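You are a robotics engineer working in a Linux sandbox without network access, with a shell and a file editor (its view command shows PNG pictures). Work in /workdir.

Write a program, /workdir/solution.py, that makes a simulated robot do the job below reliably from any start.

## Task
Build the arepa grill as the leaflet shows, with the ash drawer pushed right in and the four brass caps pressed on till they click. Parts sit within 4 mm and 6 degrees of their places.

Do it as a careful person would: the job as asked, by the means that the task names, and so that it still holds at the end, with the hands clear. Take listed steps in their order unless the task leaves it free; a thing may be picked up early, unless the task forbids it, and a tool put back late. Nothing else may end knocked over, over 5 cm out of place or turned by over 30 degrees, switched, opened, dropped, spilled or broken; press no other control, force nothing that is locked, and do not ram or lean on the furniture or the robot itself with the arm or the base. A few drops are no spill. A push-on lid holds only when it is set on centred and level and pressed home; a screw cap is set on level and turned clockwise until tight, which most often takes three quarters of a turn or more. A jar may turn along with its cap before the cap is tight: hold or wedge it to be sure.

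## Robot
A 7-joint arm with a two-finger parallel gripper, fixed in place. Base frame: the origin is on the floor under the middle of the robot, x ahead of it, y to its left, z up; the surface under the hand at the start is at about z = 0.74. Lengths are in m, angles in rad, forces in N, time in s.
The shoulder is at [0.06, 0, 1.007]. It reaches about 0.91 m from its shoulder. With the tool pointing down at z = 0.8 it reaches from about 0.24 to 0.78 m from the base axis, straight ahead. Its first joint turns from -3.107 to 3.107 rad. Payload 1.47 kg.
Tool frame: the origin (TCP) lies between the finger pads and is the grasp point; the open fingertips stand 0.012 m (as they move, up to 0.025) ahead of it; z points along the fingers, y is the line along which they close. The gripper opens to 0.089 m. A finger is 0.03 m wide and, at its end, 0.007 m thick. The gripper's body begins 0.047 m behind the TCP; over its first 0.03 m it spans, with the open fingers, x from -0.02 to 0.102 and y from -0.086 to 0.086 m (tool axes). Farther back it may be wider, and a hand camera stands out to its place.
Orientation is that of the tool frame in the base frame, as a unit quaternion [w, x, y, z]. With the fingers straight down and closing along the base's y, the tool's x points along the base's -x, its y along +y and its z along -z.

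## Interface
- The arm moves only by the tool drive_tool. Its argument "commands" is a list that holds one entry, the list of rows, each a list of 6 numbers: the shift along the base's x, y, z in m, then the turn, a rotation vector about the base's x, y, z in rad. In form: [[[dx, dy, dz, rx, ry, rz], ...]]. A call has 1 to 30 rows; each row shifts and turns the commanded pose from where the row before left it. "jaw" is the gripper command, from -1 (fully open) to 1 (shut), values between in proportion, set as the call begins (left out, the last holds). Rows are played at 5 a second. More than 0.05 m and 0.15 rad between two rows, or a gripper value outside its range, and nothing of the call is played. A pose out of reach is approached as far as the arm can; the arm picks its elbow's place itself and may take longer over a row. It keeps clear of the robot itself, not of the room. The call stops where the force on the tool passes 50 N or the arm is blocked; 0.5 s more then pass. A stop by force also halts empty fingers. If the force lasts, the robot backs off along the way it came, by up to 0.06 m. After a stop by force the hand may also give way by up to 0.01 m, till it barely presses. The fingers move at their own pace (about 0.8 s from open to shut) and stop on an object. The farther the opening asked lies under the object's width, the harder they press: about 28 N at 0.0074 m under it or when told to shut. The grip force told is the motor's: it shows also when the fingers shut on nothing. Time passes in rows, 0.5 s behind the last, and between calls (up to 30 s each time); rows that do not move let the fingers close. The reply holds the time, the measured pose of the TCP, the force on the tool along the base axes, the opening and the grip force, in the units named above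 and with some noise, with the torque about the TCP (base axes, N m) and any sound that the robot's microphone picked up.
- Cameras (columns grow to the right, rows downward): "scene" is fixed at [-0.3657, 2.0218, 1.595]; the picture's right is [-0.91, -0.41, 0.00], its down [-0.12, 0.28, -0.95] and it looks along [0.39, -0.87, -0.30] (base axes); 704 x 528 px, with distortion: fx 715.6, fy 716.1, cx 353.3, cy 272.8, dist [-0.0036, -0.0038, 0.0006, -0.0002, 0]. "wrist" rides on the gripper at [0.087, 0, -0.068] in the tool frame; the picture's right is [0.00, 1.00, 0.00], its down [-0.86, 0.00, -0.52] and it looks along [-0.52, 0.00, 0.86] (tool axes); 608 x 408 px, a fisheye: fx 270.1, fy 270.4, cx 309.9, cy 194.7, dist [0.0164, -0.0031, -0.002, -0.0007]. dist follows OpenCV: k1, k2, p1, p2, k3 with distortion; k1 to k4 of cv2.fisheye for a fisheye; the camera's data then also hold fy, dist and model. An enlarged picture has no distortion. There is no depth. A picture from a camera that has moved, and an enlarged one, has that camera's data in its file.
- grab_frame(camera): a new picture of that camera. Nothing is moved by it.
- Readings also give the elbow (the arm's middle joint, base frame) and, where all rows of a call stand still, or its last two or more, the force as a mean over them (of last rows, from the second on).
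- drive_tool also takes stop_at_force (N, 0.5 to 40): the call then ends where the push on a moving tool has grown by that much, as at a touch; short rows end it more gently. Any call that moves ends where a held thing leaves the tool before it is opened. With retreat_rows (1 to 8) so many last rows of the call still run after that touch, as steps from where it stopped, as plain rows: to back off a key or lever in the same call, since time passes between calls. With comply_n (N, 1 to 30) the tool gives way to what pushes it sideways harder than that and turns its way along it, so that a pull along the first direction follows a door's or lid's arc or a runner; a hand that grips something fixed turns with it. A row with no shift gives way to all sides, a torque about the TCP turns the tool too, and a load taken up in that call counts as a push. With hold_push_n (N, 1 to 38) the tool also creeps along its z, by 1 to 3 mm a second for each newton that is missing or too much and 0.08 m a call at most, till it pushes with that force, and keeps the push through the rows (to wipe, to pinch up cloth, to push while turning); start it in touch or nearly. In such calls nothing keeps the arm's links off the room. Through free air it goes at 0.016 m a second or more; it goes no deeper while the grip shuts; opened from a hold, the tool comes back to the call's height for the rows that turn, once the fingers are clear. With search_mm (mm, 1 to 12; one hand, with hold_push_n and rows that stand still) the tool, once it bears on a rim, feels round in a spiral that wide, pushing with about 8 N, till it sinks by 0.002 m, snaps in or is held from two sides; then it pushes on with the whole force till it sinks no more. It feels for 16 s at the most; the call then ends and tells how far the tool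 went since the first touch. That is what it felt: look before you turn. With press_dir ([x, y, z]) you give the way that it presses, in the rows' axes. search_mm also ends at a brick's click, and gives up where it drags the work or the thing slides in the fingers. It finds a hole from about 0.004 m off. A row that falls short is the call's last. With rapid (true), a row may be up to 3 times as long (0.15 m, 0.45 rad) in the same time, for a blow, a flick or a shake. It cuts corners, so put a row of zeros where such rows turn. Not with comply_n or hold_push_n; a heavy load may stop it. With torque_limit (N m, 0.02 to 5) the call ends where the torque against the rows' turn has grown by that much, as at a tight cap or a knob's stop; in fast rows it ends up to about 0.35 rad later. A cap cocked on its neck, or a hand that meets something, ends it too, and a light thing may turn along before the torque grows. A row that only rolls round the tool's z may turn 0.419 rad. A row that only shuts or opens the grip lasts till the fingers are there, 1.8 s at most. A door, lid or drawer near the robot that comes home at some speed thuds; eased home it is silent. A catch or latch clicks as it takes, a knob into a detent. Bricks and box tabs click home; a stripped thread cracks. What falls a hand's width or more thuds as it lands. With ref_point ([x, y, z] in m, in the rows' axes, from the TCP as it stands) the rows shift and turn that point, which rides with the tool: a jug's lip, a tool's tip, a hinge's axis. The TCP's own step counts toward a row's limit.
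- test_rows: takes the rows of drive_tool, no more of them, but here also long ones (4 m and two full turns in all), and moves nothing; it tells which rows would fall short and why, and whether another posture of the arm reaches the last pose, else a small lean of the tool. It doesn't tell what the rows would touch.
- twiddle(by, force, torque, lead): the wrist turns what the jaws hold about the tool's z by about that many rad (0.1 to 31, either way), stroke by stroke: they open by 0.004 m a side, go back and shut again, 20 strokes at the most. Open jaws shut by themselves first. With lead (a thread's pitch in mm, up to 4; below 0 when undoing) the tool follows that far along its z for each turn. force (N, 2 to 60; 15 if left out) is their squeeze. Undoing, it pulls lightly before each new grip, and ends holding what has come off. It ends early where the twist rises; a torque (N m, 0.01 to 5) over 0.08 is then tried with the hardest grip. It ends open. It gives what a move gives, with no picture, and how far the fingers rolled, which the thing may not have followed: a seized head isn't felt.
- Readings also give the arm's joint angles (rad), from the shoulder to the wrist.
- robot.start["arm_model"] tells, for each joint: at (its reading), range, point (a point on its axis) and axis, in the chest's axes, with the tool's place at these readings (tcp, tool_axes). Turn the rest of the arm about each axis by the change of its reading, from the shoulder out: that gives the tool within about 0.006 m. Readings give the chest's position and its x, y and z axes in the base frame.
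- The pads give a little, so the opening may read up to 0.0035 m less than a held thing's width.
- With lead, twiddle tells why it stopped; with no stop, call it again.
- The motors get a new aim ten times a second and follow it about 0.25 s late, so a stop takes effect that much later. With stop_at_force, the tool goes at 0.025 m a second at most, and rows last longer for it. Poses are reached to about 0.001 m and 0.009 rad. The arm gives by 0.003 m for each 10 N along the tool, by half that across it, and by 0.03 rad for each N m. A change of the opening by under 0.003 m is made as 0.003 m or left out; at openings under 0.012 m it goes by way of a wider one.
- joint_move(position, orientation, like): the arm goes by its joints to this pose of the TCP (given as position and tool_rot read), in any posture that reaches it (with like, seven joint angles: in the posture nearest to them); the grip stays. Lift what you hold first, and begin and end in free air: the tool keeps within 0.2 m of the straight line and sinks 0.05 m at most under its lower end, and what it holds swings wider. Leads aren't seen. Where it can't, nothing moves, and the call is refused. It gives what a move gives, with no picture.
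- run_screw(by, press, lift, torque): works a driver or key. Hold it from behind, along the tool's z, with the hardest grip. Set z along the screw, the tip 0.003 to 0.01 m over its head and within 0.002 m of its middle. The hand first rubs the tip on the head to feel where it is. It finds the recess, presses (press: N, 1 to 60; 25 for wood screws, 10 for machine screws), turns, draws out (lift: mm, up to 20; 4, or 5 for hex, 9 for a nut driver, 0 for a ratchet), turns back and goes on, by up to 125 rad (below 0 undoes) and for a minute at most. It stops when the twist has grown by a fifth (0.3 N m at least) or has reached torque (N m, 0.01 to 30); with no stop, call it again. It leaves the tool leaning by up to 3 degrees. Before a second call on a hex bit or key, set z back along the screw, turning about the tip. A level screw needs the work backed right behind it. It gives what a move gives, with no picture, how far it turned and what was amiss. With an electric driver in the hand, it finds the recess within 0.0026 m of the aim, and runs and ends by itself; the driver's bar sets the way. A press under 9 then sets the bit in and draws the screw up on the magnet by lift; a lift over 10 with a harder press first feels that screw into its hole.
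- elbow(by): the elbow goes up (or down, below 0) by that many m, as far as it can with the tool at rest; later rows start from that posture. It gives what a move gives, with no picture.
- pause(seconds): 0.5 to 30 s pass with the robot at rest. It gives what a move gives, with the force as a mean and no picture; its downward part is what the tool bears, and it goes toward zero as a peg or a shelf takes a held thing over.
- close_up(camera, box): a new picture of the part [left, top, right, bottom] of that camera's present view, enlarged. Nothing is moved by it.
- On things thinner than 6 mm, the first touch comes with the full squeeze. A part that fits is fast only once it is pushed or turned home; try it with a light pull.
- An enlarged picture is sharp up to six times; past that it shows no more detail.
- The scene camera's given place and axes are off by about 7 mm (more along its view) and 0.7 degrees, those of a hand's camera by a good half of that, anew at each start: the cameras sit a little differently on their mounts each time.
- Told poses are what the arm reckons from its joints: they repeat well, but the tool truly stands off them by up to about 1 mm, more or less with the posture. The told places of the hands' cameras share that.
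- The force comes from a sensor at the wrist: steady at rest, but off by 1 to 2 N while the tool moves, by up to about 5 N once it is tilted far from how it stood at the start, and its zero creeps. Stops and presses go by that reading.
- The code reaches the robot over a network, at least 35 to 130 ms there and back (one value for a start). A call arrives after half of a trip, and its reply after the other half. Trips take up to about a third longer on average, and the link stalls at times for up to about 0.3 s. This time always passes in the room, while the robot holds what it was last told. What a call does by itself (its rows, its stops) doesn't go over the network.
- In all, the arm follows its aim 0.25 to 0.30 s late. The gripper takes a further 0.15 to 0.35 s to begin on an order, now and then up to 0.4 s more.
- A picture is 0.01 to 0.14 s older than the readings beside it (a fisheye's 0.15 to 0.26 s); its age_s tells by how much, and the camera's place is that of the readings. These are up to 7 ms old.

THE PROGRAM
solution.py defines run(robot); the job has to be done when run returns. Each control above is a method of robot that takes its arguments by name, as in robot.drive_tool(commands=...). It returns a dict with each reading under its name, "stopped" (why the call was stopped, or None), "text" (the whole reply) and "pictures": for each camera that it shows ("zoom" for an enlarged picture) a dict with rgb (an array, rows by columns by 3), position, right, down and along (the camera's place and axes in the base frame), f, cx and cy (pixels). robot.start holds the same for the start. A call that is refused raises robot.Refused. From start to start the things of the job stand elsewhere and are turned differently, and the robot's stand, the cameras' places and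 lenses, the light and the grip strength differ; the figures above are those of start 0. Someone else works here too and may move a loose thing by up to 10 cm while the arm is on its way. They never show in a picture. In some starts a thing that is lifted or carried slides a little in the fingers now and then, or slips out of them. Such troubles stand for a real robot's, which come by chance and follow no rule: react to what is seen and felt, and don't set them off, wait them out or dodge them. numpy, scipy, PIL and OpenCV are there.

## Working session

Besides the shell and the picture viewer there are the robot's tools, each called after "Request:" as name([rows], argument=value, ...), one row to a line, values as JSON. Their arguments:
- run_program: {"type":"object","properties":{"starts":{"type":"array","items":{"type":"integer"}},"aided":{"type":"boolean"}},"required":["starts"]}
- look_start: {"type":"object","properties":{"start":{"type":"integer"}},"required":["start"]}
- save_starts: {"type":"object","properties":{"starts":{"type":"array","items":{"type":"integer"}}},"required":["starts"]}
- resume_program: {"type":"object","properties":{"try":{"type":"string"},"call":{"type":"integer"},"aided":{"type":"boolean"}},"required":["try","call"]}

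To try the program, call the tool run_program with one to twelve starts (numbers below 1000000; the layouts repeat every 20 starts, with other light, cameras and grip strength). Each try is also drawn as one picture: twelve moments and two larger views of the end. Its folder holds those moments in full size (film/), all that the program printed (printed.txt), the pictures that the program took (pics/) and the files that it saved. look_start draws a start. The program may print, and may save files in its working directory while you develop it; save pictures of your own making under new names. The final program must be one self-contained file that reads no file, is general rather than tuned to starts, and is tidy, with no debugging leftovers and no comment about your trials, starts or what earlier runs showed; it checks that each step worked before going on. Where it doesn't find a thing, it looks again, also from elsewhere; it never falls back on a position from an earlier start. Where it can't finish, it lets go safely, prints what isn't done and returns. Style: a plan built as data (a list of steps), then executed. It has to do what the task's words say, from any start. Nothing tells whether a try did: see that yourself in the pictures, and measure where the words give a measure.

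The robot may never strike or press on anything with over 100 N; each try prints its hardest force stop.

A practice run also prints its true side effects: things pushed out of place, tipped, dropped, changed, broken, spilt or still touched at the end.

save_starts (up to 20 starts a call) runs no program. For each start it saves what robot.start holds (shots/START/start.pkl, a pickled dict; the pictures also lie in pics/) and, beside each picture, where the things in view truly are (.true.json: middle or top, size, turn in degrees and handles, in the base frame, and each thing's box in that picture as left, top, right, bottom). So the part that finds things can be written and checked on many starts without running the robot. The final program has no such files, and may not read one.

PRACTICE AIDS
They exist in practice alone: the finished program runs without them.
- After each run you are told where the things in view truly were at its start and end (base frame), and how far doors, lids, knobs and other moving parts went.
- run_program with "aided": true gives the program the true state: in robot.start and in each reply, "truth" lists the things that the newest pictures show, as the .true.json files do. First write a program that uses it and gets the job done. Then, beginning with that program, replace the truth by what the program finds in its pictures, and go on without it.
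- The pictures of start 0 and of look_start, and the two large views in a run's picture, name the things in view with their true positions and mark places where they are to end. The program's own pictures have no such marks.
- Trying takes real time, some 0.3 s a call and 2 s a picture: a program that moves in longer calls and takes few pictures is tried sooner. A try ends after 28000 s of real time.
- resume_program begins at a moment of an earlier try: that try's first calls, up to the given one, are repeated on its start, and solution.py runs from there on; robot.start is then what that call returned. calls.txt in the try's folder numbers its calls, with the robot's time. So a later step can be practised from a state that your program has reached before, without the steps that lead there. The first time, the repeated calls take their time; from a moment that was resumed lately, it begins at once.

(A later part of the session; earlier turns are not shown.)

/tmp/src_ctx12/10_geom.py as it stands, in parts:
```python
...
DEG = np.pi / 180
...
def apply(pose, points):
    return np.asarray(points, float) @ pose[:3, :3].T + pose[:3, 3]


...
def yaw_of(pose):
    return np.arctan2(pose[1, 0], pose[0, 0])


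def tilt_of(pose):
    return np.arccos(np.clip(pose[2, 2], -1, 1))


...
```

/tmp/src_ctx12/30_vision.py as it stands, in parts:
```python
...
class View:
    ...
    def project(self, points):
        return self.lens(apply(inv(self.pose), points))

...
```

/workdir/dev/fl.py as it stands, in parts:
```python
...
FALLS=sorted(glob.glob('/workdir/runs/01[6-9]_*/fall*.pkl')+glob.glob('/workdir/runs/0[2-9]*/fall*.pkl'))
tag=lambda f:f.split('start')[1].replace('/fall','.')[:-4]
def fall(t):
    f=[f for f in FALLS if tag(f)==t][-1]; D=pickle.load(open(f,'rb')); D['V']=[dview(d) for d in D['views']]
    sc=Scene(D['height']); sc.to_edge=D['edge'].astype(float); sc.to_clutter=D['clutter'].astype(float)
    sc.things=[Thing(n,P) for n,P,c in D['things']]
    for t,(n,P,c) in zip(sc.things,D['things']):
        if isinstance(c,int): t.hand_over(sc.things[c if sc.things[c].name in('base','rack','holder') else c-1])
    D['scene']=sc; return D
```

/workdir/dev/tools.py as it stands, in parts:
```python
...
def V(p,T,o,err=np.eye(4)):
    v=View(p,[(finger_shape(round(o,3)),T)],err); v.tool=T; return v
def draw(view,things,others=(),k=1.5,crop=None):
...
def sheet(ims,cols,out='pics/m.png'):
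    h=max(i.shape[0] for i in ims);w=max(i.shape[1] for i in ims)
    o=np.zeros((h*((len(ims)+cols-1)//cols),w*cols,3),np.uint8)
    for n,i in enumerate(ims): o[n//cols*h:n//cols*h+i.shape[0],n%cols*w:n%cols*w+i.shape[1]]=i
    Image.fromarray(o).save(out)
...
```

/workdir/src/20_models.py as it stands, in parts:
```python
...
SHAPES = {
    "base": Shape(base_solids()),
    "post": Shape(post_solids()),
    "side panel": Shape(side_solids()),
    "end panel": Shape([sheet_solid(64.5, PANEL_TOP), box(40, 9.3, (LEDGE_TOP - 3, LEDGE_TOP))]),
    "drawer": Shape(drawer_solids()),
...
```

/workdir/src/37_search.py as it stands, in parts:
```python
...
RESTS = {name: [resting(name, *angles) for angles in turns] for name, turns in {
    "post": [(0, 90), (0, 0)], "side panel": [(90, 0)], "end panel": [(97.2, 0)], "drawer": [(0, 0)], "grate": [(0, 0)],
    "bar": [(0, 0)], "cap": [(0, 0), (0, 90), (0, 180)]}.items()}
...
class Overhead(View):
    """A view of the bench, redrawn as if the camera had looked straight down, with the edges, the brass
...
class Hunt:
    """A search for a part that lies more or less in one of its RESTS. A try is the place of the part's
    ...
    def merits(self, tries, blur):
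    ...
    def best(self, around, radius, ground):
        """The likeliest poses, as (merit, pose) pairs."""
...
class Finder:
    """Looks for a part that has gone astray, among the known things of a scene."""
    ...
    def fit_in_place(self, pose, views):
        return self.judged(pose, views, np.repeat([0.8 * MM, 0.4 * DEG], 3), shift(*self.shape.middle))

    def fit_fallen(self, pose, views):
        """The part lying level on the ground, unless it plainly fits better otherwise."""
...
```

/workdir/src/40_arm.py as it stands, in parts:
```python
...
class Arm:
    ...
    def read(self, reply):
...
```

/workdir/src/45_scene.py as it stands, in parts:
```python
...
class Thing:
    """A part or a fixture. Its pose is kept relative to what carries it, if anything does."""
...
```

```bash
cd /workdir && cat src/40_arm.py; cat dev/h4.py; cat dev/h6.py; cat dev/o.sh dev/p.sh
```

```text
# ------------------------------------------------------------------------------------------ arm

FULL_OPENING = 0.0888
SHOULDER = np.array([0.06, 0.0, 1.007])
CAMERA_SLANT = 31 * DEG
WELL_BENT = 12 * DEG
STILL = np.zeros(6)


class Trouble(Exception):
    """A step did not go as it should."""


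class OutOfReach(Trouble):
    """The arm could not follow, as when a joint is at its end."""


def hand(point, yaw, lean=0.0):
    """A tool pose, fingers down. The camera is on the side that yaw points to; lean swings the
    fingers toward that side."""
    return flat(*point, yaw) @ turn(x=np.pi) @ turn(y=lean)


def heading(tool):
    """The yaw of a tool pose."""
    return np.arctan2(tool[0, 1], -tool[1, 1])


def bearing(pose):
    """The direction from the shoulder to a pose, seen from above."""
    return np.arctan2(pose[1, 3], pose[0, 3] - SHOULDER[0])


def wrist_roll(tool):
    """About how far the last joint is turned in this pose."""
    return wrap(bearing(tool @ shift(z=-0.2)) - heading(tool))


def stretch(tool):
    """How far the wrist is from the shoulder in this pose."""
    axis = tool[:3, 2]
    out = tool[:3, 3] - 0.247 * axis - SHOULDER
    return np.hypot(np.linalg.norm(np.cross(out, axis)) - 0.076, out @ axis)


def wrist_of(tools):
    """About where the wrist is in these poses, seen from the shoulder."""
    axis, place = tools[..., :3, 2], tools[..., :3, 3] - SHOULDER
    out = place * [1, 1, 0]
    return place - 0.247 * axis - 0.076 * unit(out - (out * axis).sum(axis=-1, keepdims=True) * axis)


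def wrist_bend(tools):
    """About how far the tool points down from the forearm in these poses. Near zero the wrist locks."""
    axis, wrist = tools[..., :3, 2], wrist_of(tools)
    span = np.linalg.norm(wrist, axis=-1)
    forearm = np.arcsin(wrist[..., 2] / span) - np.arccos(np.minimum((span ** 2 + 0.0347) / (0.7024 * span), 1))
    return forearm - 12.7 * DEG - np.arctan2(axis[..., 2], (axis * unit(wrist * [1, 1, 0])).sum(axis=-1))


WRIST = lathe((20, -46), (38, -33), (50, 0), sides=16) * MM


def arm_points(tool, opening):
    """Points on the hand and under the wrist, and how much room each one needs."""
    points, needed = hand_points(round(opening, 3))
    return np.vstack([apply(tool, points), SHOULDER + wrist_of(tool) + WRIST]), np.r_[needed, np.full(len(WRIST), 8 * MM)]


def handy(tools, bend=WELL_BENT, askew=28 * DEG):
    """Whether tool poses lean little enough, have the fingers about level with each other, and leave the wrist bent."""
    return (tools[..., 2, 2] < -np.cos(62 * DEG)) & (np.abs(tools[..., 2, 1]) < np.sin(askew)) & (wrist_bend(tools) > bend)


def within_reach(tool):
    return 0.14 < stretch(tool) < 0.638 and abs(wrist_roll(tool)) < 163 * DEG


def pulled_in(tool):
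    """The pose, shifted level toward the arm's base, or away from it, as far as the reach demands."""
    for _ in range(100):
        if 0.16 < stretch(tool) < 0.638:
            break
        tool = shift(*np.sign(0.4 - stretch(tool)) * 4 * MM * unit(tool[:2, 3] - SHOULDER[:2])) @ tool
    return tool


class Arm:
    """The robot's controls in terms of poses."""

    def __init__(self, robot):
        self.robot, self.sounds, self.cramped = robot, "", False
        self.read(robot.start)
        self.aim = self.pose
        self.mount_error = np.eye(4)
        self.wide = View(robot.start["pictures"]["wrist"], [], self.mount_error)
        self.mount = inv(self.pose) @ self.wide.told

    def read(self, reply):
        self.pose = shift(*reply["position"])
        self.pose[:3, :3] = Rotation.from_quat(np.roll(reply["tool_rot"], -1)).as_matrix()
        self.opening = reply["grip_width"]
        self.force, self.torque = np.array(reply.get("mean force", reply["wrist_force"])), reply["wrist_torque"]
        self.twisted, self.roll = abs(reply["joint angles"][2]) > 35 * DEG, reply["joint angles"][-1]
        self.elbow, self.stopped, self.text = np.array(reply["elbow"]), reply["stopped"], reply["text"]
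        self.sounds += reply.get("heard", "")

    def drive(self, rows, **options):
        """Plays the rows; tells whether all of them were played."""
        for first in range(0, len(rows), 30):
            some = rows[first:first + 30]
            self.read(self.robot.drive_tool(commands=[[list(map(float, row)) for row in some]], **options))
            if self.stopped or "out of reach" in self.text:
                self.aim = self.pose
                if self.stopped:
                    return False
                self.cramped = True
                raise OutOfReach("a pose is out of reach")
            for row in some:
                self.aim = stepped(self.aim, row)
        return True

    def rows_through(self, goals, pace):
        """Rows that lead through the poses, each leg eased in and out, within the wrist's roll."""
        rows, start, roll = [], self.aim, self.roll
        for goal in goals:
            swing = wrap(heading(goal) - heading(start))
            roll += wrap(wrist_roll(goal) - wrist_roll(start) + swing) - swing
            if abs(roll) > 185 * DEG:
                swing, roll = swing + np.sign(roll) * 2 * np.pi, wrap(roll)
            rest = step_between(start, stepped(goal, np.r_[0, 0, 0, 0, 0, -swing]))
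            count = int(max(np.linalg.norm(rest[:3]) / 0.048, (abs(swing) + np.linalg.norm(rest[3:])) / 0.145) / pace) + 1
            shares = np.r_[0.5, np.ones(count - 1), 0.5] if count > 1 else np.ones(1)
            last = start
            for done in np.cumsum(shares) / shares.sum():
                here = stepped(stepped(start, rest * done), np.r_[0, 0, 0, 0, 0, swing * done])
                rows.append(step_between(last, here))
                last = here
            start = goal
        return rows

    def poses_through(self, goals, pace):
        return list(itertools.accumulate(self.rows_through(goals, pace), stepped, initial=self.aim))

    def move(self, *goals, pace=1.0, opening=None):
        """Goes through free air and comes to rest."""
        options = {} if opening is None else {"jaw": 1 - 2 * opening / FULL_OPENING}
        if not self.drive(self.rows_through(goals, pace) + [STILL, STILL], **options):
            raise Trouble("the arm was stopped on its way")
        self.aim = self.pose

    def settle(self, goal):
        """Goes through free air to a pose near by, and corrects what is left over."""
        for _ in range(3):
            distance, angle = apart(self.pose, goal)
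            if distance < 0.6 * MM and angle < 0.5 * DEG:
                break
            self.move(goal, pace=0.5)

    def feel(self, goal, force, stride=5 * MM, **options):
        """Goes straight and slowly toward a pose till the push has grown by force; tells whether
        it got there."""
        step = step_between(self.aim, goal)
        count = int(max(np.linalg.norm(step[:3]) / stride, np.linalg.norm(step[3:]) / 0.05)) + 1
        return self.drive([step / count] * count, stop_at_force=force, **options)

    def grip(self, opening):
        self.drive([STILL], jaw=1 - 2 * opening / FULL_OPENING)

    def lift_elbow(self):
        """Brings the elbow back to the top, if it has swung out sideways."""
        out = turn(z=bearing(self.pose @ shift(z=-0.25)))
        if abs((self.elbow - SHOULDER) @ out[:3, 1]) > 0.08:
            self.read(self.robot.elbow(by=0.3))
            self.aim = self.pose

    def unfold(self, goal):
        """Goes to a pose with the elbow straight up, whatever the posture was."""
        like = [float(bearing(goal)), 0, 0, 1.5, 0, 1.5, float(wrist_roll(goal))]
        orientation = np.roll(Rotation.from_matrix(goal[:3, :3]).as_quat(), 1)
        with suppress(self.robot.Refused):
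            self.read(self.robot.joint_move(position=goal[:3, 3].tolist(), orientation=orientation.tolist(), like=like))
        self.aim, self.cramped = self.pose, False

    def view(self, picture):
        return View(picture, [(finger_shape(round(self.opening, 3)), self.pose)], self.mount_error)

    def look(self):
        """The hand camera's whole picture."""
        self.wide = self.view(self.robot.grab_frame(camera="wrist")["pictures"]["wrist"])
        self.mount = inv(self.pose) @ self.wide.told
        return self.wide

    def look_at(self, points, margin=8):
        """An enlarged picture that holds the points."""
        size = np.array(self.wide.rgb.shape[1::-1])
        pixels = self.wide.lens(apply(inv(self.pose @ self.mount @ self.mount_error), points))
        pixels = np.clip(pixels, self.wide.centre - 190, self.wide.centre + 190)
        middle = (pixels.min(axis=0) + pixels.max(axis=0)) / 2
        half = np.maximum(np.ptp(pixels, axis=0) / 2 + margin, 45)
        frame = np.r_[np.maximum(middle - half, 0), np.minimum(middle + half, size)]
        return self.view(self.robot.close_up(camera="wrist", box=[int(v) for v in frame])["pictures"]["zoom"])

# ---- harness: lets go of parts on the way; the real recovery follows
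_H={'done':set(),'rng':None}
_ODDS={'post':.55,'drawer':.7,'cap':.65,'bar':.12,'grate':.35}
_travel0=Builder.travel
def _travel(b,goal,opening=None):
    part=b.held; arm=b.arm
    if _H['rng'] is None: _H['rng']=np.random.default_rng(int(arm.robot.start['pictures']['wrist']['rgb'].astype(np.int64).sum()))
    rng=_H['rng']
    if part and id(part) not in _H['done']:
        _H['done'].add(id(part))
        if rng.random()<_ODDS.get(part.name,0):
            arm.lift_elbow(); rows=arm.rows_through([*b.crossing(goal),goal],.9); k=int(rng.uniform(0,1)*len(rows))
            if k>2: arm.drive(rows[:k-2])
            arm.drive(rows[max(k-2,0):k+1]+[STILL]*3,jaw=1-2*(b.held_by.width+.005)/FULL_OPENING); arm.aim=arm.pose
            print(f"  HARNESS drop {part.name} row {k}/{len(rows)} at {_f(part.middle()-[0,0,b.scene.height],d=0)}")
            arm.grip(0); raise Trouble('harness drop')
    return _travel0(b,goal,opening)
Builder.travel=_travel

# ---- harness: lets go of panels on the way and records how they lie; misplaces others to try square_up
_H={'done':set(),'rng':None,'n':0,'err':0}
class _Dropped(Exception): pass
_travel0=Builder.travel
def _travel(b,goal,opening=None):
    part=b.held; arm=b.arm
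    if _H['rng'] is None: _H['rng']=np.random.default_rng(int(arm.robot.start['pictures']['wrist']['rgb'].astype(np.int64).sum()))
    rng=_H['rng']
    if part and 'panel' in part.name and id(part) not in _H['done']:
        _H['done'].add(id(part)); _H['n']+=1
        if rng.random()<[0,.45,.55,.6,1][_H['n']]:
            arm.lift_elbow(); rows=arm.rows_through([*b.crossing(goal),goal],.9); k=int(rng.uniform(0,1)*min(len(rows),22))
            if k>2: arm.drive(rows[:k-2])
            arm.drive(rows[max(k-2,0):k+1]+[STILL]*3,jaw=1-2*(b.held_by.width+.005)/FULL_OPENING); arm.aim=arm.pose
            print(f"  HARNESS drop {part.name} row {k}/{len(rows)} at {_f(part.middle()-[0,0,b.scene.height],d=0)} w{b.held_by.width*1e3:.0f}")
            part.hand_over(None); arm.grip(b.held_by.opening); raise _Dropped
        elif rng.random()<.45: _H['err']=rng.choice([-1,1])*.008; print('  HARNESS error',_H['err'])
    return _travel0(b,goal,opening)
Builder.travel=_travel
_line0=Builder.line_up
def _line(b,seat,out,height):
    _line0(b,seat,out,height)
    if _H['err']: b.held.local=b.held.local@shift(x=_H['err']); _H['err']=0
Builder.line_up=_line
_wrap(Builder,'square_up',lambda s:print(f"  SQUARE UP c{_S['calls']}"))
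_mount0=Builder.mount
def _mount(b,name,seat,way,finish):
    try: return _mount0(b,name,seat,way,finish)
    except _Dropped: pass
    part=b.part; T=b.scene.things; P=part.pose; call=_S['calls']; _dump(b); vs=[]
    things=[(t.name,t.pose,T.index(t.carrier) if t.carrier in T else None) for t in T if t is not part]
    b.tour(b.three_sides(part.middle()[:2]),lambda:vs.append(_keep(b,b.arm.look())))
    key={'side panel':'notched','end panel':'ledged'}[name]; known=[t.middle() for t in b.scene.named(name) if t is not part]+_H.setdefault('fallen',[])
    ts=[t for v in vs for t in v['truth'] or [] if key in t['name'] and all(np.linalg.norm(k-t['centre'])>.006 for k in known)]
    true=min(ts[::-1],key=lambda t:np.linalg.norm(part.middle()-t['centre'])) if ts else None
    print('  TRUE',true and {k:true[k] for k in ('centre','yaw','tilt')})
    c=np.array(true['centre']) if true else part.middle()
    b.tour(b.three_sides(c),lambda:vs.append(_keep(b,b.arm.look_at(c+(part.shape.radius+.02)*box(1,1,0)))))
    _pk.dump(dict(views=vs,name=name,pose=P,true=true,found=None,guesses=[b.taken_from,b.base.pose@b.seat],height=b.scene.height,things=things,fallen=list(_H['fallen']),edge=b.scene.to_edge.astype(np.float16),clutter=b.scene.to_clutter.astype(np.float16)),open(f'fall{call:04d}.pkl','wb'))
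    _H['fallen'].append(c); T.remove(part); b.part=None; b.astray=False
    if c[2]>b.scene.height+.03: raise SystemExit
Builder.mount=_mount
PLAN=PLAN[:11]
_run1=run
def run(robot):
    with suppress(SystemExit): _run1(robot)
    print(' '*2600+'.')
#!/bin/sh
# dev/o.sh RUN -> troubles per start
for d in /workdir/runs/$1_*; do echo "${d##*start}: $(grep -h "^[a-zA-Z]\|HARNESS" $d/printed.txt | sed 's/^Not done: \([^,]*\).*/NOT DONE \1/; s/ of [0-9]//; s/  HARNESS drop \([a-z]*\).*/H-\1/' | grep -v "harness drop" | uniq -c | sed 's/^ *1 //; s/^ *\([0-9]*\) /\1x /' | tr '\n' ';' | cut -c1-420) unfolds $(grep -c '^  unfold' $d/printed.txt)"; done
#!/bin/sh
# dev/p.sh RUN_START 'from pattern' nlines
f=/workdir/runs/$1*/printed.txt; n=$(grep -n -m1 "$2" $f | cut -d: -f1); tail -n +$n $f | grep -v SOUND | head -${3:-30} | sed 's/  */ /g; s/ cpu[0-9]* real.*//' | cut -c1-${4:-170}
```

```bash
cd /workdir && cat dev/fl.py dev/g4.py dev/g5.py; cat dev/ed.py; ls runs/*/fall*.pkl | sed 's/runs\///; s/_start/:/; s/\/fall/./; s/.pkl//' | tr '\n' ' '
```

```text
# falls: python dev/fl.py [name] -> list;  fall(tag) loads one
exec(open('/workdir/dev/tools.py').read())
def dview(d):
    rgb=cv2.imdecode(d['rgb'],1) if d['rgb'].ndim<3 else d['rgb']
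    v=View(dict(rgb=rgb,f=d['focal'][0],fy=d['focal'][1],cx=d['centre'][0],cy=d['centre'][1],position=d['told'][:3,3],right=d['told'][:3,0],down=d['told'][:3,1],along=d['told'][:3,2]),[(finger_shape(round(d['opening'],3)),d['tool'])],np.eye(4))
    v.fisheye=d['fisheye']; v.pose=d['pose']; v.tool=d['tool']; return v
FALLS=sorted(glob.glob('/workdir/runs/01[6-9]_*/fall*.pkl')+glob.glob('/workdir/runs/0[2-9]*/fall*.pkl'))
tag=lambda f:f.split('start')[1].replace('/fall','.')[:-4]
def fall(t):
    f=[f for f in FALLS if tag(f)==t][-1]; D=pickle.load(open(f,'rb')); D['V']=[dview(d) for d in D['views']]
    sc=Scene(D['height']); sc.to_edge=D['edge'].astype(float); sc.to_clutter=D['clutter'].astype(float)
    sc.things=[Thing(n,P) for n,P,c in D['things']]
    for t,(n,P,c) in zip(sc.things,D['things']):
        if isinstance(c,int): t.hand_over(sc.things[c if sc.things[c].name in('base','rack','holder') else c-1])
    D['scene']=sc; return D
# python dev/g4.py tags -> hunt offline, uncached, against the truth in the views
exec(open('/workdir/dev/fl.py').read())
import time
for t in sys.argv[1:]:
    D=fall(t); sc=D['scene']; name=D['name']; sh=SHAPES[name]; t0=time.time(); part=Thing(name,D['pose']); F=Finder(sc,part)
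    fs=F.likeliest(D['V'][:3],apply(D['pose'],sh.middle)[:2],[D['pose'],*D.get('guesses',[])])
    if not fs: print(t,name,'none',flush=True); continue
    c=apply(fs[0].pose,sh.middle); line=f"{t} {name} {fs[0].merit:.2f}+{fs[0].support:.2f} t{tilt_of(fs[0].pose)/DEG:.0f} {((c-[0,0,sc.height])*1e3).round()} n{len(fs)}"
    ts=[x for d in D['views'][:3] for x in d.get('truth') or [] if name in x['name']]
    if ts: x=min(ts,key=lambda x:np.linalg.norm(c-x['centre'])); line+=f" e{np.linalg.norm(c-x['centre'])*1e3:.0f} true tilt {x['tilt']}"
    z=sorted([f.fitter(f.pose,D['V'][3:6]) for f in fs],key=lambda x:-x[0]); line+=' > '+' '.join(f"{s:.2f}t{tilt_of(p)/DEG:.0f}" for s,p in z[:3])
    print(line,f'{time.time()-t0:.0f}s',flush=True)
# python dev/g5.py tags -> offline hunt with overlay sheet; results cached in data/found.pkl
exec(open('/workdir/dev/fl.py').read())
import time,os
from multiprocessing import Pool
def one(t):
    D=fall(t); sc=D['scene']; name=D['name']; sh=SHAPES[name]; t0=time.time(); part=Thing(name,D['pose']); F=Finder(sc,part)
    fs=F.likeliest(D['V'][:3],apply(D['pose'],sh.middle)[:2],[D['pose'],*D.get('guesses',[])])
    if not fs: return t,None,f'{t} {name} none',D['V'][1].rgb[:320,:320]
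    c=apply(fs[0].pose,sh.middle); line=f"{t} {name} {fs[0].merit:.2f}+{fs[0].support:.2f} t{tilt_of(fs[0].pose)/DEG:.0f} {((c-[0,0,sc.height])*1e3).round()} n{len(fs)}"
    s,p=F.surest(fs,D['V'][3:6]); line+=f" > {s:.2f} t{tilt_of(p)/DEG:.0f}"; c=apply(p,sh.middle)
    key={'side panel':'notched','end panel':'ledged'}.get(name,name); ts=[x for d in D['views'][:6] for x in d.get('truth') or [] if key in x['name']]
    if ts: x=D.get('true') or min(ts,key=lambda x:np.linalg.norm(c-x['centre'])); line+=f" e{np.linalg.norm(c-x['centre'])*1e3:.0f} true tilt {x['tilt']}"
    v=D['V'][4]; im=draw(v,[(sh,p)],sc.solids(),k=320/max(v.rgb.shape)); cv2.putText(im,t,(5,18),0,.6,(255,255,0),2)
    return t,p,line+f' {time.time()-t0:.0f}s',im
if __name__=='__main__':
    C=pickle.load(open('/workdir/data/found.pkl','rb')) if os.path.exists('/workdir/data/found.pkl') else {}; ims=[]
    with Pool(2) as P:
        for t,p,line,im in P.imap(one,sys.argv[1:]): print(line,flush=True); C[t]=p; ims.append(im)
    pickle.dump(C,open('/workdir/data/found.pkl','wb')); sheet(ims,5)
def sub(f,a,b,n=1):
    f={'G':'src/10_geom.py','M':'src/20_models.py','V':'src/30_vision.py','B':'src/35_bench.py','F':'src/37_search.py','A':'src/40_arm.py','S':'src/45_scene.py','J':'src/50_job.py','spy':'dev/spy.py'}.get(f,f)
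    s=open('/workdir/'+f).read(); assert s.count(a)>=1,(f,a); assert n==0 or s.count(a)==1,('ambiguous',f,a)
    open('/workdir/'+f,'w').write(s.replace(a,b))
def cut(f,a,b,new):
    p='/workdir/'+{'G':'src/10_geom.py','M':'src/20_models.py','V':'src/30_vision.py','B':'src/35_bench.py','F':'src/37_search.py','F':'src/37_search.py','A':'src/40_arm.py','S':'src/45_scene.py','J':'src/50_job.py','spy':'dev/spy.py'}.get(f,f)
    s=open(p).read(); i=s.index(a); j=s.index(b,i+1) if b else len(s); open(p,'w').write(s[:i]+new+s[j:])
016:40.01 016:40.02 016:40.03 016:40.04 016:40.05 016:40.06 016:40.07 016:41.01 016:41.02 016:41.03 016:42.01 016:42.02 016:42.03 016:42.04 016:42.05 016:42.06 016:43.01 016:43.02 016:43.03 016:43.04 016:43.05 016:44.01 016:44.02 016:44.03 016:44.04 016:44.05 016:44.06 016:44.07 016:44.08 016:46.01 016:46.02 016:46.03 016:46.04 016:46.05 016:46.06 016:46.07 016:46.08 016:46.09 016:46.10 016:47.01 016:47.02 016:47.03 016:47.04 016:50.01 016:50.02 016:50.03 016:50.04 016:50.06 016:53.01 016:53.02 016:53.03 016:53.04 016:53.05 016:53.06 016:53.07 016:53.08 016:56.01 016:56.02 016:56.03 016:56.04 016:56.05 016:56.06 016:56.07 016:56.08 016:58.01 016:58.02 016:58.03 016:58.04 016:58.05 016:58.06 016:58.07 016:58.08 016:58.10 017:60.0185 017:60.0436 017:60.0489 017:60.0557 017:61.0072 017:61.0229 017:61.0302 017:63.0171 017:63.0250 017:63.0334 017:63.0406 017:65.0047 017:65.0077 017:65.0199 017:65.0243 017:65.0306 017:65.0424 017:65.0484 017:65.0690 017:65.0732 017:66.0057 017:66.0244 017:66.0281 017:66.0325 017:66.0400 017:66.0423 017:66.0439 017:66.0460 017:69.0124 017:69.0200 017:69.0245 017:69.0366 017:69.0431 017:69.0524 017:69.0550 017:71.0053 017:71.0083 017:71.0245 017:71.0303 017:71.0437 017:71.0666 017:71.0694 017:71.0723 017:71.0726 017:73.0068 017:73.0132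 017:73.0257 017:73.0298 017:73.0315 017:73.0452 017:73.0550 017:74.0139 017:74.0198 017:74.0242 017:75.0092 017:78.0053 017:78.0083 017:78.0129 017:78.0209 017:78.0236 017:78.0309 017:78.0461 017:78.0558 017:78.0646 017:78.0662 017:78.0678 017:78.0694 017:79.0163 018:80.0339 018:82.0401 018:82.0472 018:82.0503 018:82.0575 018:85.0068 018:85.0357 018:88.0267 018:89.0137 018:89.0160 018:89.0306 018:89.0361 019:101.0261 019:103.0052 019:106.0264 019:106.0283 019:106.0325 019:106.0344 019:106.0364 019:106.0383 019:106.0401 019:106.0421 019:106.0444 019:106.0465 019:106.0484 019:106.0503 019:106.0523 019:106.0543 019:106.0562 019:106.0581 019:106.0599 019:106.0620 019:106.0640 019:106.0660 019:106.0681 019:92.0300 019:92.0321 019:92.0345 019:96.0186 019:96.0283 020:120.0196 020:120.0219 020:121.0073 020:121.0220 020:121.0284 020:122.0160 020:122.0306 020:123.0171 020:123.0195 020:124.0200 020:124.0222 020:125.0267 020:126.0224 020:126.0280 020:127.0186 020:129.0310 020:129.0418 020:129.0520 020:129.0616 020:130.0217 020:133.0070 020:133.0287 022:120.0198 
```

```bash
cd /workdir && dev/p.sh 019_start92 'HUNT bar' 30 230; OMP_NUM_THREADS=1 python dev/g5.py 92.0300 92.0321 92.0345 96.0186 96.0283 101.0261 103.0052
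```

```text
 HUNT bar c300 t595 from [399 -421 798]
 views 3: 0.52* [571 -48 123] t0 | 0.33 [375 -458 18] t0 | 0.31 [378 -455 31] t2
 views 6: 0.37 [575 -51 116] t0 | 0.36* [571 -48 123] t0
== bar 2 of 6 c313 t620
 take bar [574.7 -51.4 856.4] cost 0.0 lean 0 w 10 stretch 0.457 roll -17
 s77 c316 bar sup 0.46>0.50/184 d[-6.3 0.6 2.3][-0.0 0.0 -0.1]
bar 2 of 6: the fingers did not close on the part
 HUNT bar c321 t634 from [568 -51 859]
 views 3: 0.51* [567 -53 117] t0 | 0.42 [479 -182 7] t0 | 0.35 [576 -45 128] t1
 views 6: 0.43 [563 -53 94] t0 | 0.41* [566 -54 116] t0 | 0.38* [571 -47 128] t0
== bar 2 of 6 c334 t654
 take bar [563.4 -53.0 834.0] cost 0.0 lean 0 w 10 stretch 0.440 roll 163
 s78 c338 bar sup 0.42>0.43/160 d[-4.2 8.4 -0.8][-0.0 -0.0 -0.3]
bar 2 of 6: the fingers did not close on the part
 HUNT bar c345 t676 from [559 -45 833]
 views 3: 0.51 [561 -45 76] t0 | 0.40* [559 -45 93] t0 | 0.33 [575 -44 129] t2
 views 6: 0.55 [559 -38 76] t0 | 0.40* [558 -45 92] t0
== bar 2 of 6 c359 t702
 take bar [404.3 -468.8 765.3] cost 0.0 lean 0 w 10 stretch 0.506 roll 37
 s79 c362 bar sup 0.72/186 d[0.5 0.6 0.1][0.0 0.0 -0.1]
 s80 c370 bar (held) sup 0.51>0.51>0.51>0.59/115 d[0.8 0.5 -0.6][-0.2 -0.4 0.6]
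 s81 c370 base sup 0.53>0.53/1091 d[0.7 -0.1 0.0][0.0 0.0 -0.1]
 c372 t737 at [570.3 -47.0 884.2] F[-0.6 0.9 1.1] w9.7 touch 
 let go at [-46.0 0.9 124.0] F[-0.6 0.9 1.1] w9.7
 s82 c375 bar sup 0.66>0.66/178 d[-0.9 -0.8 -0.2][0.0 0.0 -0.1]
== bar 3 of 6 c375 t740
 take bar [432.3 -469.0 765.3] cost 0.0 lean 0 w 10 stretch 0.523 roll 39
 s83 c377 bar sup 0.78/179 d[0.9 0.5 0.1][0.0 0.0 -0.0]
 s84 c385 bar (held) sup 0.67>0.67>0.60>0.61/107 d[-0.6 0.6 -0.9][-0.2 0.5 0.4]
 s85 c385 base sup 0.55>0.55/1129 d[-0.4 0.2 0.0][0.0 0.0 -0.0]
92.0300 bar 0.35+0.52 t0 [571. -48. 123.] n2 > 0.40 t0 6s
92.0321 bar 0.35+0.52 t0 [567. -53. 117.] n6 > 0.47 t0 6s
92.0345 bar 0.35+0.49 t0 [561. -45.  76.] n4 > 0.50 t0 6s
96.0186 post 0.25+0.66 t36 [413. 322.  79.] n5 > -0.00 t36 11s
96.0283 post 0.27+0.66 t36 [413. 322.  79.] n10 > 0.79 t36 14s
101.0261 post 0.48+0.71 t90 [ 562. -306.   11.] n11 > 0.70 t90 15s
103.0052 grate 0.33+0.60 t0 [ 696. -250.   21.] n10 > 0.81 t0 12s
```

```bash
cd /workdir && cat dev/k1.py; cat > dev/m1.py <<'E'
exec(open('/workdir/dev/fl.py').read())
D=fall(sys.argv[1]); sc=D['scene']; ims=[]
for v in D['V'][:3]:
    c=v.project(apply(D['pose'],SHAPES[D['name']].middle)[None]*[1,1,0]+[0,0,sc.height+.02])[0].astype(int)
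    x0,y0=max(c[0]-130,0),max(c[1]-130,0); ims.append(cv2.resize(v.rgb[y0:y0+260,x0:x0+260],None,fx=2,fy=2,interpolation=cv2.INTER_CUBIC))
sheet(ims,3)
E
python dev/m1.py 92.0300
```

```text
# python dev/k1.py view tags -> sheet of raw views
exec(open('/workdir/dev/fl.py').read())
n=int(sys.argv[1]); ims=[]
for t in sys.argv[2:]:
    D=fall(t); v=D['V'][n]; im=v.rgb.copy(); im=cv2.resize(im,None,fx=400/max(im.shape),fy=400/max(im.shape),interpolation=cv2.INTER_AREA)
    o=np.zeros((400,400,3),np.uint8); o[:im.shape[0],:im.shape[1]]=im; cv2.putText(o,t,(5,18),0,.6,(255,255,0),2); ims.append(o)
while len(ims)%4: ims.append(ims[0]*0)
cv2.imwrite('/workdir/pics/m.png',np.vstack([np.hstack(ims[i:i+4]) for i in range(0,len(ims),4)])[...,::-1])
```

View /workdir/pics/m.png

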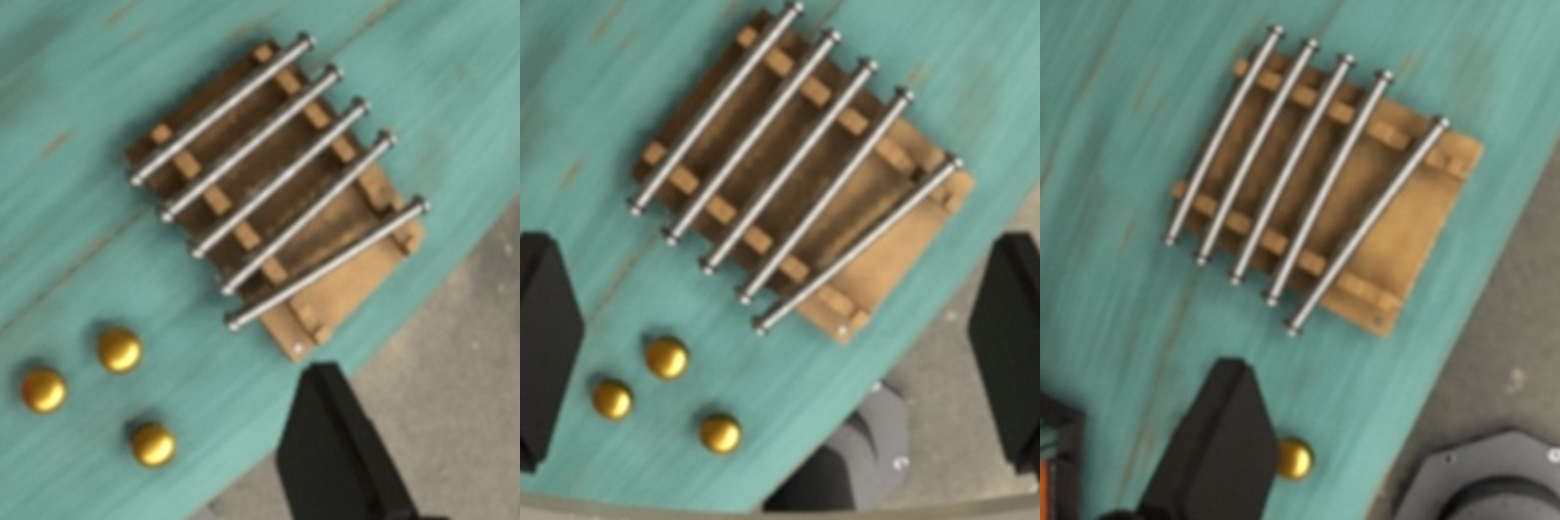

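```bash
cd /workdir && cat > dev/m2.py <<'E'
exec(open('/workdir/dev/fl.py').read())
D=fall(sys.argv[1]); sc=D['scene']; name=D['name']; sh=SHAPES[name]; part=Thing(name,D['pose']); F=Finder(sc,part); V=D['V'][:3]
O=[Overhead(v,sc,part) for v in V]; ar=apply(D['pose'],sh.middle)[:2]; ims=[]
for rest in RESTS[name]:
  for m,p in Hunt(name,rest,O,sc).best(ar,.17,F.ground):
    s,q=F.fit_fallen(p,V); print(f"{m:.2f} {((apply(p,sh.middle)-[0,0,sc.height])*1e3).round()} yaw {yaw_of(p)/DEG:.0f} t{tilt_of(p)/DEG:.0f} -> {s:.2f} {((apply(q,sh.middle)-[0,0,sc.height])*1e3).round()} yaw {yaw_of(q)/DEG:.0f} t{tilt_of(q)/DEG:.0f}")
    if len(ims)<4:
        im=draw(V[1],[(sh,p)],[],k=2); c=(V[1].project(apply(p,sh.middle)[None])[0]*2).astype(int); x0,y0=max(c[0]-190,0),max(c[1]-190,0); ims.append(im[y0:y0+380,x0:x0+380])
for g in [D['pose'],*D['guesses']]:
    print('guess',((apply(g,sh.middle)-[0,0,sc.height])*1e3).round(),'%.2f %.2f'%(F.fit_in_place(g,V)[0],F.fit_fallen(g,V)[0]))
sheet(ims,4)
E
OMP_NUM_THREADS=1 python dev/m2.py 92.0300; sed -n 1,222p src/30_vision.py | sed -n '/^class Trace/,$p'
```

```text
0.33 [ 371. -453.   29.] yaw -9 t2 -> 0.33 [ 375. -456.   18.] yaw -11 t0
0.33 [ 371. -453.   30.] yaw 171 t3 -> 0.33 [ 375. -456.   18.] yaw 169 t0
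0.32 [ 371. -453.   30.] yaw 171 t2 -> 0.33 [ 375. -456.   18.] yaw 169 t0
0.32 [ 371. -453.   30.] yaw -9 t3 -> 0.33 [ 375. -456.   18.] yaw -11 t0
0.32 [ 371. -455.   27.] yaw -10 t1 -> 0.32 [ 375. -456.   18.] yaw -11 t0
0.32 [ 371. -453.   30.] yaw 171 t2 -> 0.33 [ 375. -456.   18.] yaw 169 t0
0.31 [ 371. -453.   26.] yaw -10 t1 -> 0.35 [ 375. -455.   18.] yaw -11 t0
0.31 [ 371. -453.   26.] yaw 170 t2 -> 0.32 [ 375. -458.   18.] yaw 169 t0
0.33 [ 371. -453.   29.] yaw 171 t2 -> 0.33 [ 375. -456.   18.] yaw 169 t0
0.33 [ 371. -453.   30.] yaw -9 t3 -> 0.34 [ 375. -456.   18.] yaw -11 t0
guess [ 399. -421.   57.] 0.05 0.26
guess [ 377. -469.   25.] 0.21 0.28
guess [571. -48. 123.] 0.52 0.42
class Trace:
    """The edges of a posed shape that a view should show, and the picture's edges beside them."""

    PITCH = 9

    def __init__(self, view, shape, pose, others, fillers=False):
        self.view = view
        eye = view.pose[:3, 3]
        pixel = np.linalg.norm(apply(pose, shape.middle) - eye) / view.focal[0]
        edge, fraction = shape.edge_samples(apply(inv(pose), eye), self.PITCH * pixel, fillers)
        ends = shape.corners[shape.edges[edge]]
        along = unit(ends[:, 1] - ends[:, 0]) @ pose[:3, :3].T
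        local = ends[:, 0] + (ends[:, 1] - ends[:, 0]) * fraction[:, None]
        points = apply(pose, local)
        pixels = view.project(points)
        aside = np.cross(along, unit(points - eye))
        kept = np.flatnonzero(view.shows(pixels) & (np.linalg.norm(aside, axis=1) > 0.25))
        sight = points[kept] - eye
        distance = np.linalg.norm(sight, axis=1)
        (left, left_face), (right, right_face) = (
            view.first_hits(unit(sight + side * unit(aside[kept])), [(shape, pose), *others])
            for side in (-0.02 * MM, 0.02 * MM))
        unhidden = np.minimum(left, right) > distance - 0.5 * MM
        stands_out = np.maximum(left, right) > distance + 0.7 * MM
        kept = kept[unhidden & (stands_out | ((left_face * right_face).sum(axis=1) < 0.9))]
        self.edge, self.fraction = edge[kept], fraction[kept]
        self.local, self.along, self.pixels = local[kept], along[kept], pixels[kept]
        self.tangent = unit(view.project(points[kept] + 0.1 * MM * along[kept]) - self.pixels)
        self.normal = self.tangent[:, ::-1] * [1, -1]

    def offsets(self, camera_from_shape):
        """How far each sample moves across its edge, in pixels, with the shape posed otherwise."""
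        return ((self.view.lens(apply(camera_from_shape, self.local)) - self.pixels) * self.normal).sum(axis=1)

    def scan(self, reach):
        """For each sample and each offset up to reach: how surely, and just where, an edge runs."""
        across = np.arange(-reach, reach + 1)
        grid = (self.pixels[:, None, None] + across[:, None, None] * self.normal[:, None, None]
                + np.linspace(-4.5, 4.5, 7)[:, None] * self.tangent[:, None, None])
        slope_x, slope_y = (sample(slope, grid) for slope in self.view.slopes)
        cos, sin = self.normal.T.astype(np.float32)[:, :, None, None, None]
        power = ((cos * slope_x + sin * slope_y).mean(axis=2) ** 2).sum(axis=2)
        clutter = ((cos * slope_y - sin * slope_x) ** 2).mean(axis=2).sum(axis=2)
        clutter = ndimage.uniform_filter1d(clutter, 3, axis=1)
        size = np.sqrt(power)
        before, after = np.roll(size, 1, axis=1), np.roll(size, -1, axis=1)
        peak = (size > before) & (size >= after)
        peak[:, [0, -1]] = False
        sure = peak * power / (power + 2 * clutter + 0.3)
        sure *= size / (ndimage.maximum_filter1d(size, 7, axis=1) + 1e-6)
        place = across + peak * 0.5 * (after - before) / np.maximum(2 * size - before - after, 1e-6)
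        return sure ** 2, place


# support: the share of a shape's edges that the pictures bear out.
Fit = namedtuple("Fit", "pose support samples")
SEEN, PLAINLY_SEEN = 0.45, 0.72


def best_apart(places, merit, gap, count, pool):
    """The numbers of the best tries, without those whose place is within a gap of a better one's."""
    order = np.argsort(-merit)[:pool]
    places, left, chosen = places[order], np.ones(len(order), bool), []
    while left.any() and len(chosen) < count:
        chosen.append(left.argmax())
        left &= np.linalg.norm(places - places[chosen[-1]], axis=1) > gap
    return order[chosen]


def align(traces, placings, spread, search=True):
    """Finds the numbers that lay the traces on the pictures' edges.

    placings(numbers) gives each trace's shape in its camera's axes, and spread tells how far each
    number is expected to be off zero. Returns the numbers and, for each sample, how well an edge
    bears it out.
    """
    free = np.flatnonzero(spread)
    basis = np.diag(spread)[free]

    def offsets(scaled):
        return np.concatenate([t.offsets(p) for t, p in zip(traces, placings(scaled @ basis))])

    rates = np.column_stack([offsets(0.01 * row) / 0.01 for row in np.eye(len(free))])
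    swing = np.percentile(np.linalg.norm(rates, axis=1), 90)
    reach = int(np.clip(2.2 * swing + 4, 6, 70)) if search else 5
    sure, place = (np.vstack(part) for part in zip(*(t.scan(reach) for t in traces)))
    rows = np.arange(len(sure))
    best = np.zeros(len(free))
    if search:
        rng = np.random.default_rng(0)
        few = rows[::len(rows) // 500 + 1]
        seeds, width, in_pixels = best[None], 1.0, np.linalg.qr(rates, mode="r").T / np.sqrt(len(rates))
        while True:
            blur = max(1.0, width * swing / (9 if len(free) <= 3 else 5))
            bell = -np.arange(-3 * int(blur), 3 * int(blur) + 1) ** 2 / (2 * blur ** 2)
            field = np.exp(ndimage.grey_dilation(np.log(sure[few] + 1e-6), structure=bell[None]))
            field[:, [0, -1]] = 0
            tries = np.vstack([seeds, rng.choice(seeds, 2000) + width * rng.standard_normal((2000, len(free)))])
            columns = np.clip(np.rint(tries @ rates[few].T).astype(int) + reach, 0, 2 * reach)
            merit = field[np.arange(len(few)), columns].mean(axis=1) * np.exp(-0.01 * (tries ** 2).sum(axis=1))
            seeds = tries[best_apart(tries @ in_pixels, merit, blur, 20, 600)]
            if width * swing < 1.5:
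                break
            width *= 0.45
        best = seeds[0]
    for blur in (1.5, 1.2, 1.0, 0.8, 0.7, 0.7):
        miss = place - offsets(best)[:, None]
        pull = sure * np.exp(-miss ** 2 / (2 * blur ** 2))
        nearest = pull.argmax(axis=1)
        weight = pull[rows, nearest]
        stiffness = (rates.T * weight) @ rates + np.eye(len(free))
        best = best + np.linalg.solve(stiffness, rates.T @ (weight * miss[rows, nearest]) - best)
    borne = (sure * (np.abs(place - offsets(best)[:, None]) < 1.5)).max(axis=1)
    return best @ basis, np.minimum(borne / 0.4, 1)


def fit(shape, pose, views, spread, others=(), pivot=None, search=True):
    """Moves a shape, from the given pose, onto its edges in the views.

    spread gives the expected shifts and turns along the axes of pivot, a frame within the shape.
    """
    pivot = np.eye(4) if pivot is None else pivot
    borne = np.zeros(0)
    for scale in (1.0, 0.25, 0.0) if search else (0.0,):
        traces = [t for t in (Trace(view, shape, pose, others) for view in views) if len(t.local)]
        if sum(len(t.local) for t in traces) < 8:
            return Fit(pose, 0.0, 0)

        def moved(numbers):
            return pose @ pivot @ twist(numbers) @ inv(pivot)

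        numbers, borne = align(traces, lambda n: [inv(t.view.pose) @ moved(n) for t in traces],
                               np.asarray(spread) * (scale or 0.25), search=scale > 0)
        pose = moved(numbers)
    return Fit(pose, borne.mean(), len(borne))


def fit_mount(views, shape, pose):
    """How the camera truly sits on the hand, from views of one flat-lying thing from several sides.

    Returns the mount's error, the thing's pose, and how well the poorest view bears them out.
    """
    spread = np.r_[4 * MM, 4 * MM, 5 * MM, np.full(3, 0.4 * DEG), 8 * MM, 8 * MM, 1.5 * DEG]
    loose = np.r_[12 * MM, 12 * MM, 5 * MM, 0.4 * DEG, 0.4 * DEG, 2 * DEG]
    marks = [view.project(apply(fit(shape, pose, [view], loose).pose, shape.corners)) for view in views]
    error = np.eye(4)

    def corrected(numbers):
        return error @ twist(numbers), pose @ flat(*numbers[6:8], 0, numbers[8])

    def placings(numbers):
        mount, place = corrected(numbers)
        return [inv(view.told @ mount) @ place for view in views]

    def misses(scaled):
        pixels = [view.lens(apply(placing, shape.corners)) for view, placing in zip(views, placings(scaled * spread))]
        return np.r_[0.3 * scaled, np.ravel(pixels) - np.ravel(marks)]

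    error, pose = corrected(optimize.least_squares(misses, np.zeros(9), loss="soft_l1").x * spread)
    for _ in range(2):
        for view in views:
            view.pose = view.told @ error
        traces = [Trace(view, shape, pose, ()) for view in views]
        numbers, borne = align(traces, placings, 0.2 * spread)
        error, pose = corrected(numbers)
    shares = np.split(borne, np.cumsum([len(trace.local) for trace in traces])[:-1])
    return error, pose, min(share.mean() for share in shares)
```

View /workdir/pics/m.png

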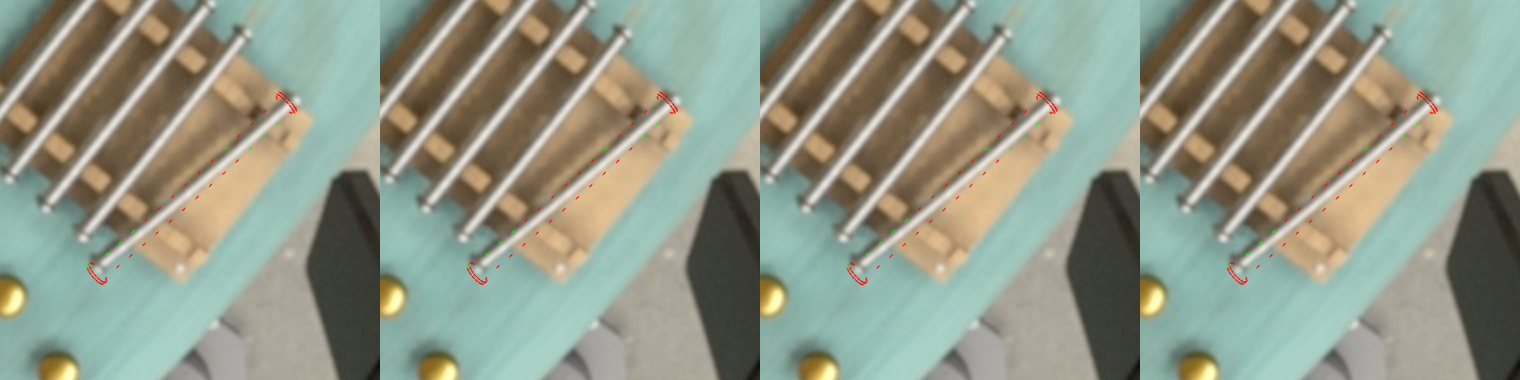

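```bash
cd /workdir && cat > dev/m3.py <<'E'
exec(open('/workdir/dev/fl.py').read())
from multiprocessing import Pool
def one(t):
    D=fall(t); sc=D['scene']; name=D['name']; sh=SHAPES[name]; part=Thing(name,D['pose']); F=Finder(sc,part); V=D['V'][:3]
    if len(V)<3: return ''
    O=[Overhead(v,sc,part) for v in V]; out=[]; fd=D.get('found'); blur=2.5 if name=='bar' else 1.2
    def merit(p): return Hunt(name,p,O,sc).merits(np.r_[apply(p,sh.middle),0,0,0][None],blur)[0]
    for g in [D['pose'],*D.get('guesses',[])]:
        for k,f in (('*',F.fit_in_place),('',F.fit_fallen)):
            s,q=f(g,V)
            if s>.33:
                ok=fd is not None and np.linalg.norm(apply(fd,sh.middle)-apply(q,sh.middle))<.008
                out.append(f"{'T' if ok else 'f'}{k} {merit(g):.2f}/{merit(q):.2f}+{s:.2f}")
    return f"{t} {name}: "+' | '.join(out) if out else ''
if __name__=='__main__':
    with Pool(2) as P:
        for l in P.imap(one,[tag(f) for f in FALLS if '/016_' not in f and 'start106' not in f and '/020_' not in f]):
            if l: print(l,flush=True)
E
OMP_NUM_THREADS=1 python dev/m3.py 2>&1 | tail -70
```

```text
61.0072 grate: T* 0.26/0.28+0.61 | T 0.26/0.27+0.60
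65.0077 cap: T 0.33/0.59+0.62
65.0424 drawer: f 0.00/0.10+0.44
65.0484 drawer: f* -0.01/-0.00+0.46 | T -0.01/0.13+0.72 | T* 0.11/0.13+0.71 | T 0.11/0.13+0.72
65.0690 cap: f -0.00/-0.00+0.38
65.0732 cap: T* 0.70/0.71+0.67 | T 0.70/0.72+0.68 | T* 0.46/0.48+0.39 | T 0.46/0.46+0.35
66.0281 post: T* 0.25/0.31+0.65 | T 0.25/0.39+0.69 | T* 0.23/0.31+0.64 | T 0.23/0.38+0.69
66.0400 post: T* -0.01/0.00+0.37 | T -0.01/-0.00+0.45 | T* -0.01/0.00+0.37 | T -0.01/-0.00+0.45
66.0423 post: T* -0.02/0.00+0.41 | T -0.02/-0.02+0.44 | T* -0.02/0.00+0.41 | T -0.02/-0.02+0.44
66.0439 post: T* -0.01/-0.02+0.38 | T -0.01/-0.01+0.45 | T* -0.01/-0.02+0.38 | T -0.01/-0.01+0.45
66.0460 post: f* -0.01/0.02+0.48 | T -0.01/-0.03+0.46 | f* -0.01/0.02+0.48 | T -0.01/-0.03+0.46
69.0524 bar: f* -0.03/-0.01+0.34 | f -0.03/-0.03+0.37
69.0550 bar: f* -0.03/-0.02+0.36 | f -0.03/-0.01+0.42
71.0083 cap: T* 0.37/0.34+0.75 | T 0.37/0.36+0.75
71.0303 post: T* 0.30/0.35+0.69 | T 0.30/0.36+0.62
71.0437 drawer: T 0.02/0.42+0.71
71.0694 cap: T* 0.46/0.46+0.64 | T 0.46/0.45+0.65
71.0726 cap: T* 0.24/0.44+0.80 | T 0.24/0.48+0.80 | T* 0.21/0.19+0.37 | T 0.21/0.00+0.60
73.0132 cap: T* 0.62/0.68+0.71 | T 0.62/0.67+0.72
73.0257 post: f* 0.01/0.01+0.37 | f 0.01/0.02+0.45
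73.0315 post: T* 0.26/0.30+0.74 | T 0.26/0.30+0.69 | T* 0.26/0.30+0.74 | T 0.26/0.30+0.69
73.0550 bar: T* 0.08/0.07+0.50 | f 0.08/0.06+0.46
74.0139 cap: T* 0.37/0.46+0.77 | T 0.37/0.47+0.78
75.0092 cap: T* 0.56/0.63+0.67 | T 0.56/0.63+0.66
78.0053 cap: T* 0.43/0.47+0.52 | T 0.43/0.63+0.68
78.0129 cap: f 0.18/0.25+0.55 | T* 0.52/0.52+0.55 | T 0.52/0.61+0.66
78.0236 post: f* 0.23/0.34+0.64 | f 0.23/0.32+0.66
78.0461 drawer: f* 0.00/-0.02+0.49 | T 0.00/0.09+0.64 | f 0.03/-0.01+0.33 | T* 0.10/0.09+0.64 | T 0.10/0.09+0.65
78.0558 bar: T 0.34/-0.04+0.47 | f* -0.03/-0.04+0.46 | f -0.03/-0.04+0.44
78.0662 cap: T* 0.55/0.59+0.50 | T 0.55/0.57+0.57 | T* 0.55/0.59+0.50 | T 0.55/0.57+0.57
78.0678 cap: T* 0.59/0.66+0.71 | T 0.59/0.65+0.75 | T* 0.59/0.66+0.71 | T 0.59/0.65+0.75
78.0694 cap: T* 0.59/0.62+0.72 | T 0.59/0.62+0.72 | T* 0.59/0.62+0.72 | T 0.59/0.62+0.72
80.0339 drawer: f* -0.01/0.01+0.36 | T -0.01/0.42+0.63
82.0472 bar: f -0.03/-0.03+0.36
82.0503 bar: T* 0.14/0.13+0.53 | T 0.14/0.13+0.49 | T* 0.09/0.13+0.50 | T 0.09/0.12+0.48
85.0357 drawer: T* 0.33/0.39+0.64 | T 0.33/0.39+0.63
89.0160 post: f* 0.07/0.09+0.38 | T 0.07/0.19+0.53
89.0306 drawer: f -0.04/0.05+0.33 | f -0.04/0.05+0.33
89.0361 drawer: T* 0.39/0.43+0.78 | T 0.39/0.44+0.77
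101.0261 post: f 0.00/-0.00+0.35
103.0052 grate: f* 0.03/0.12+0.51 | f 0.03/0.14+0.53 | f* 0.03/0.12+0.51 | f 0.03/0.14+0.53
92.0300 bar: f* 0.06/0.06+0.52 | T 0.06/0.06+0.42
92.0321 bar: f* -0.01/0.00+0.52 | f -0.01/-0.00+0.45 | f* -0.01/0.00+0.52 | f -0.01/-0.00+0.45 | f* -0.03/-0.03+0.33
92.0345 bar: f* -0.05/-0.06+0.34 | T -0.05/0.02+0.49 | f* -0.05/-0.06+0.34 | T -0.05/0.02+0.49
```

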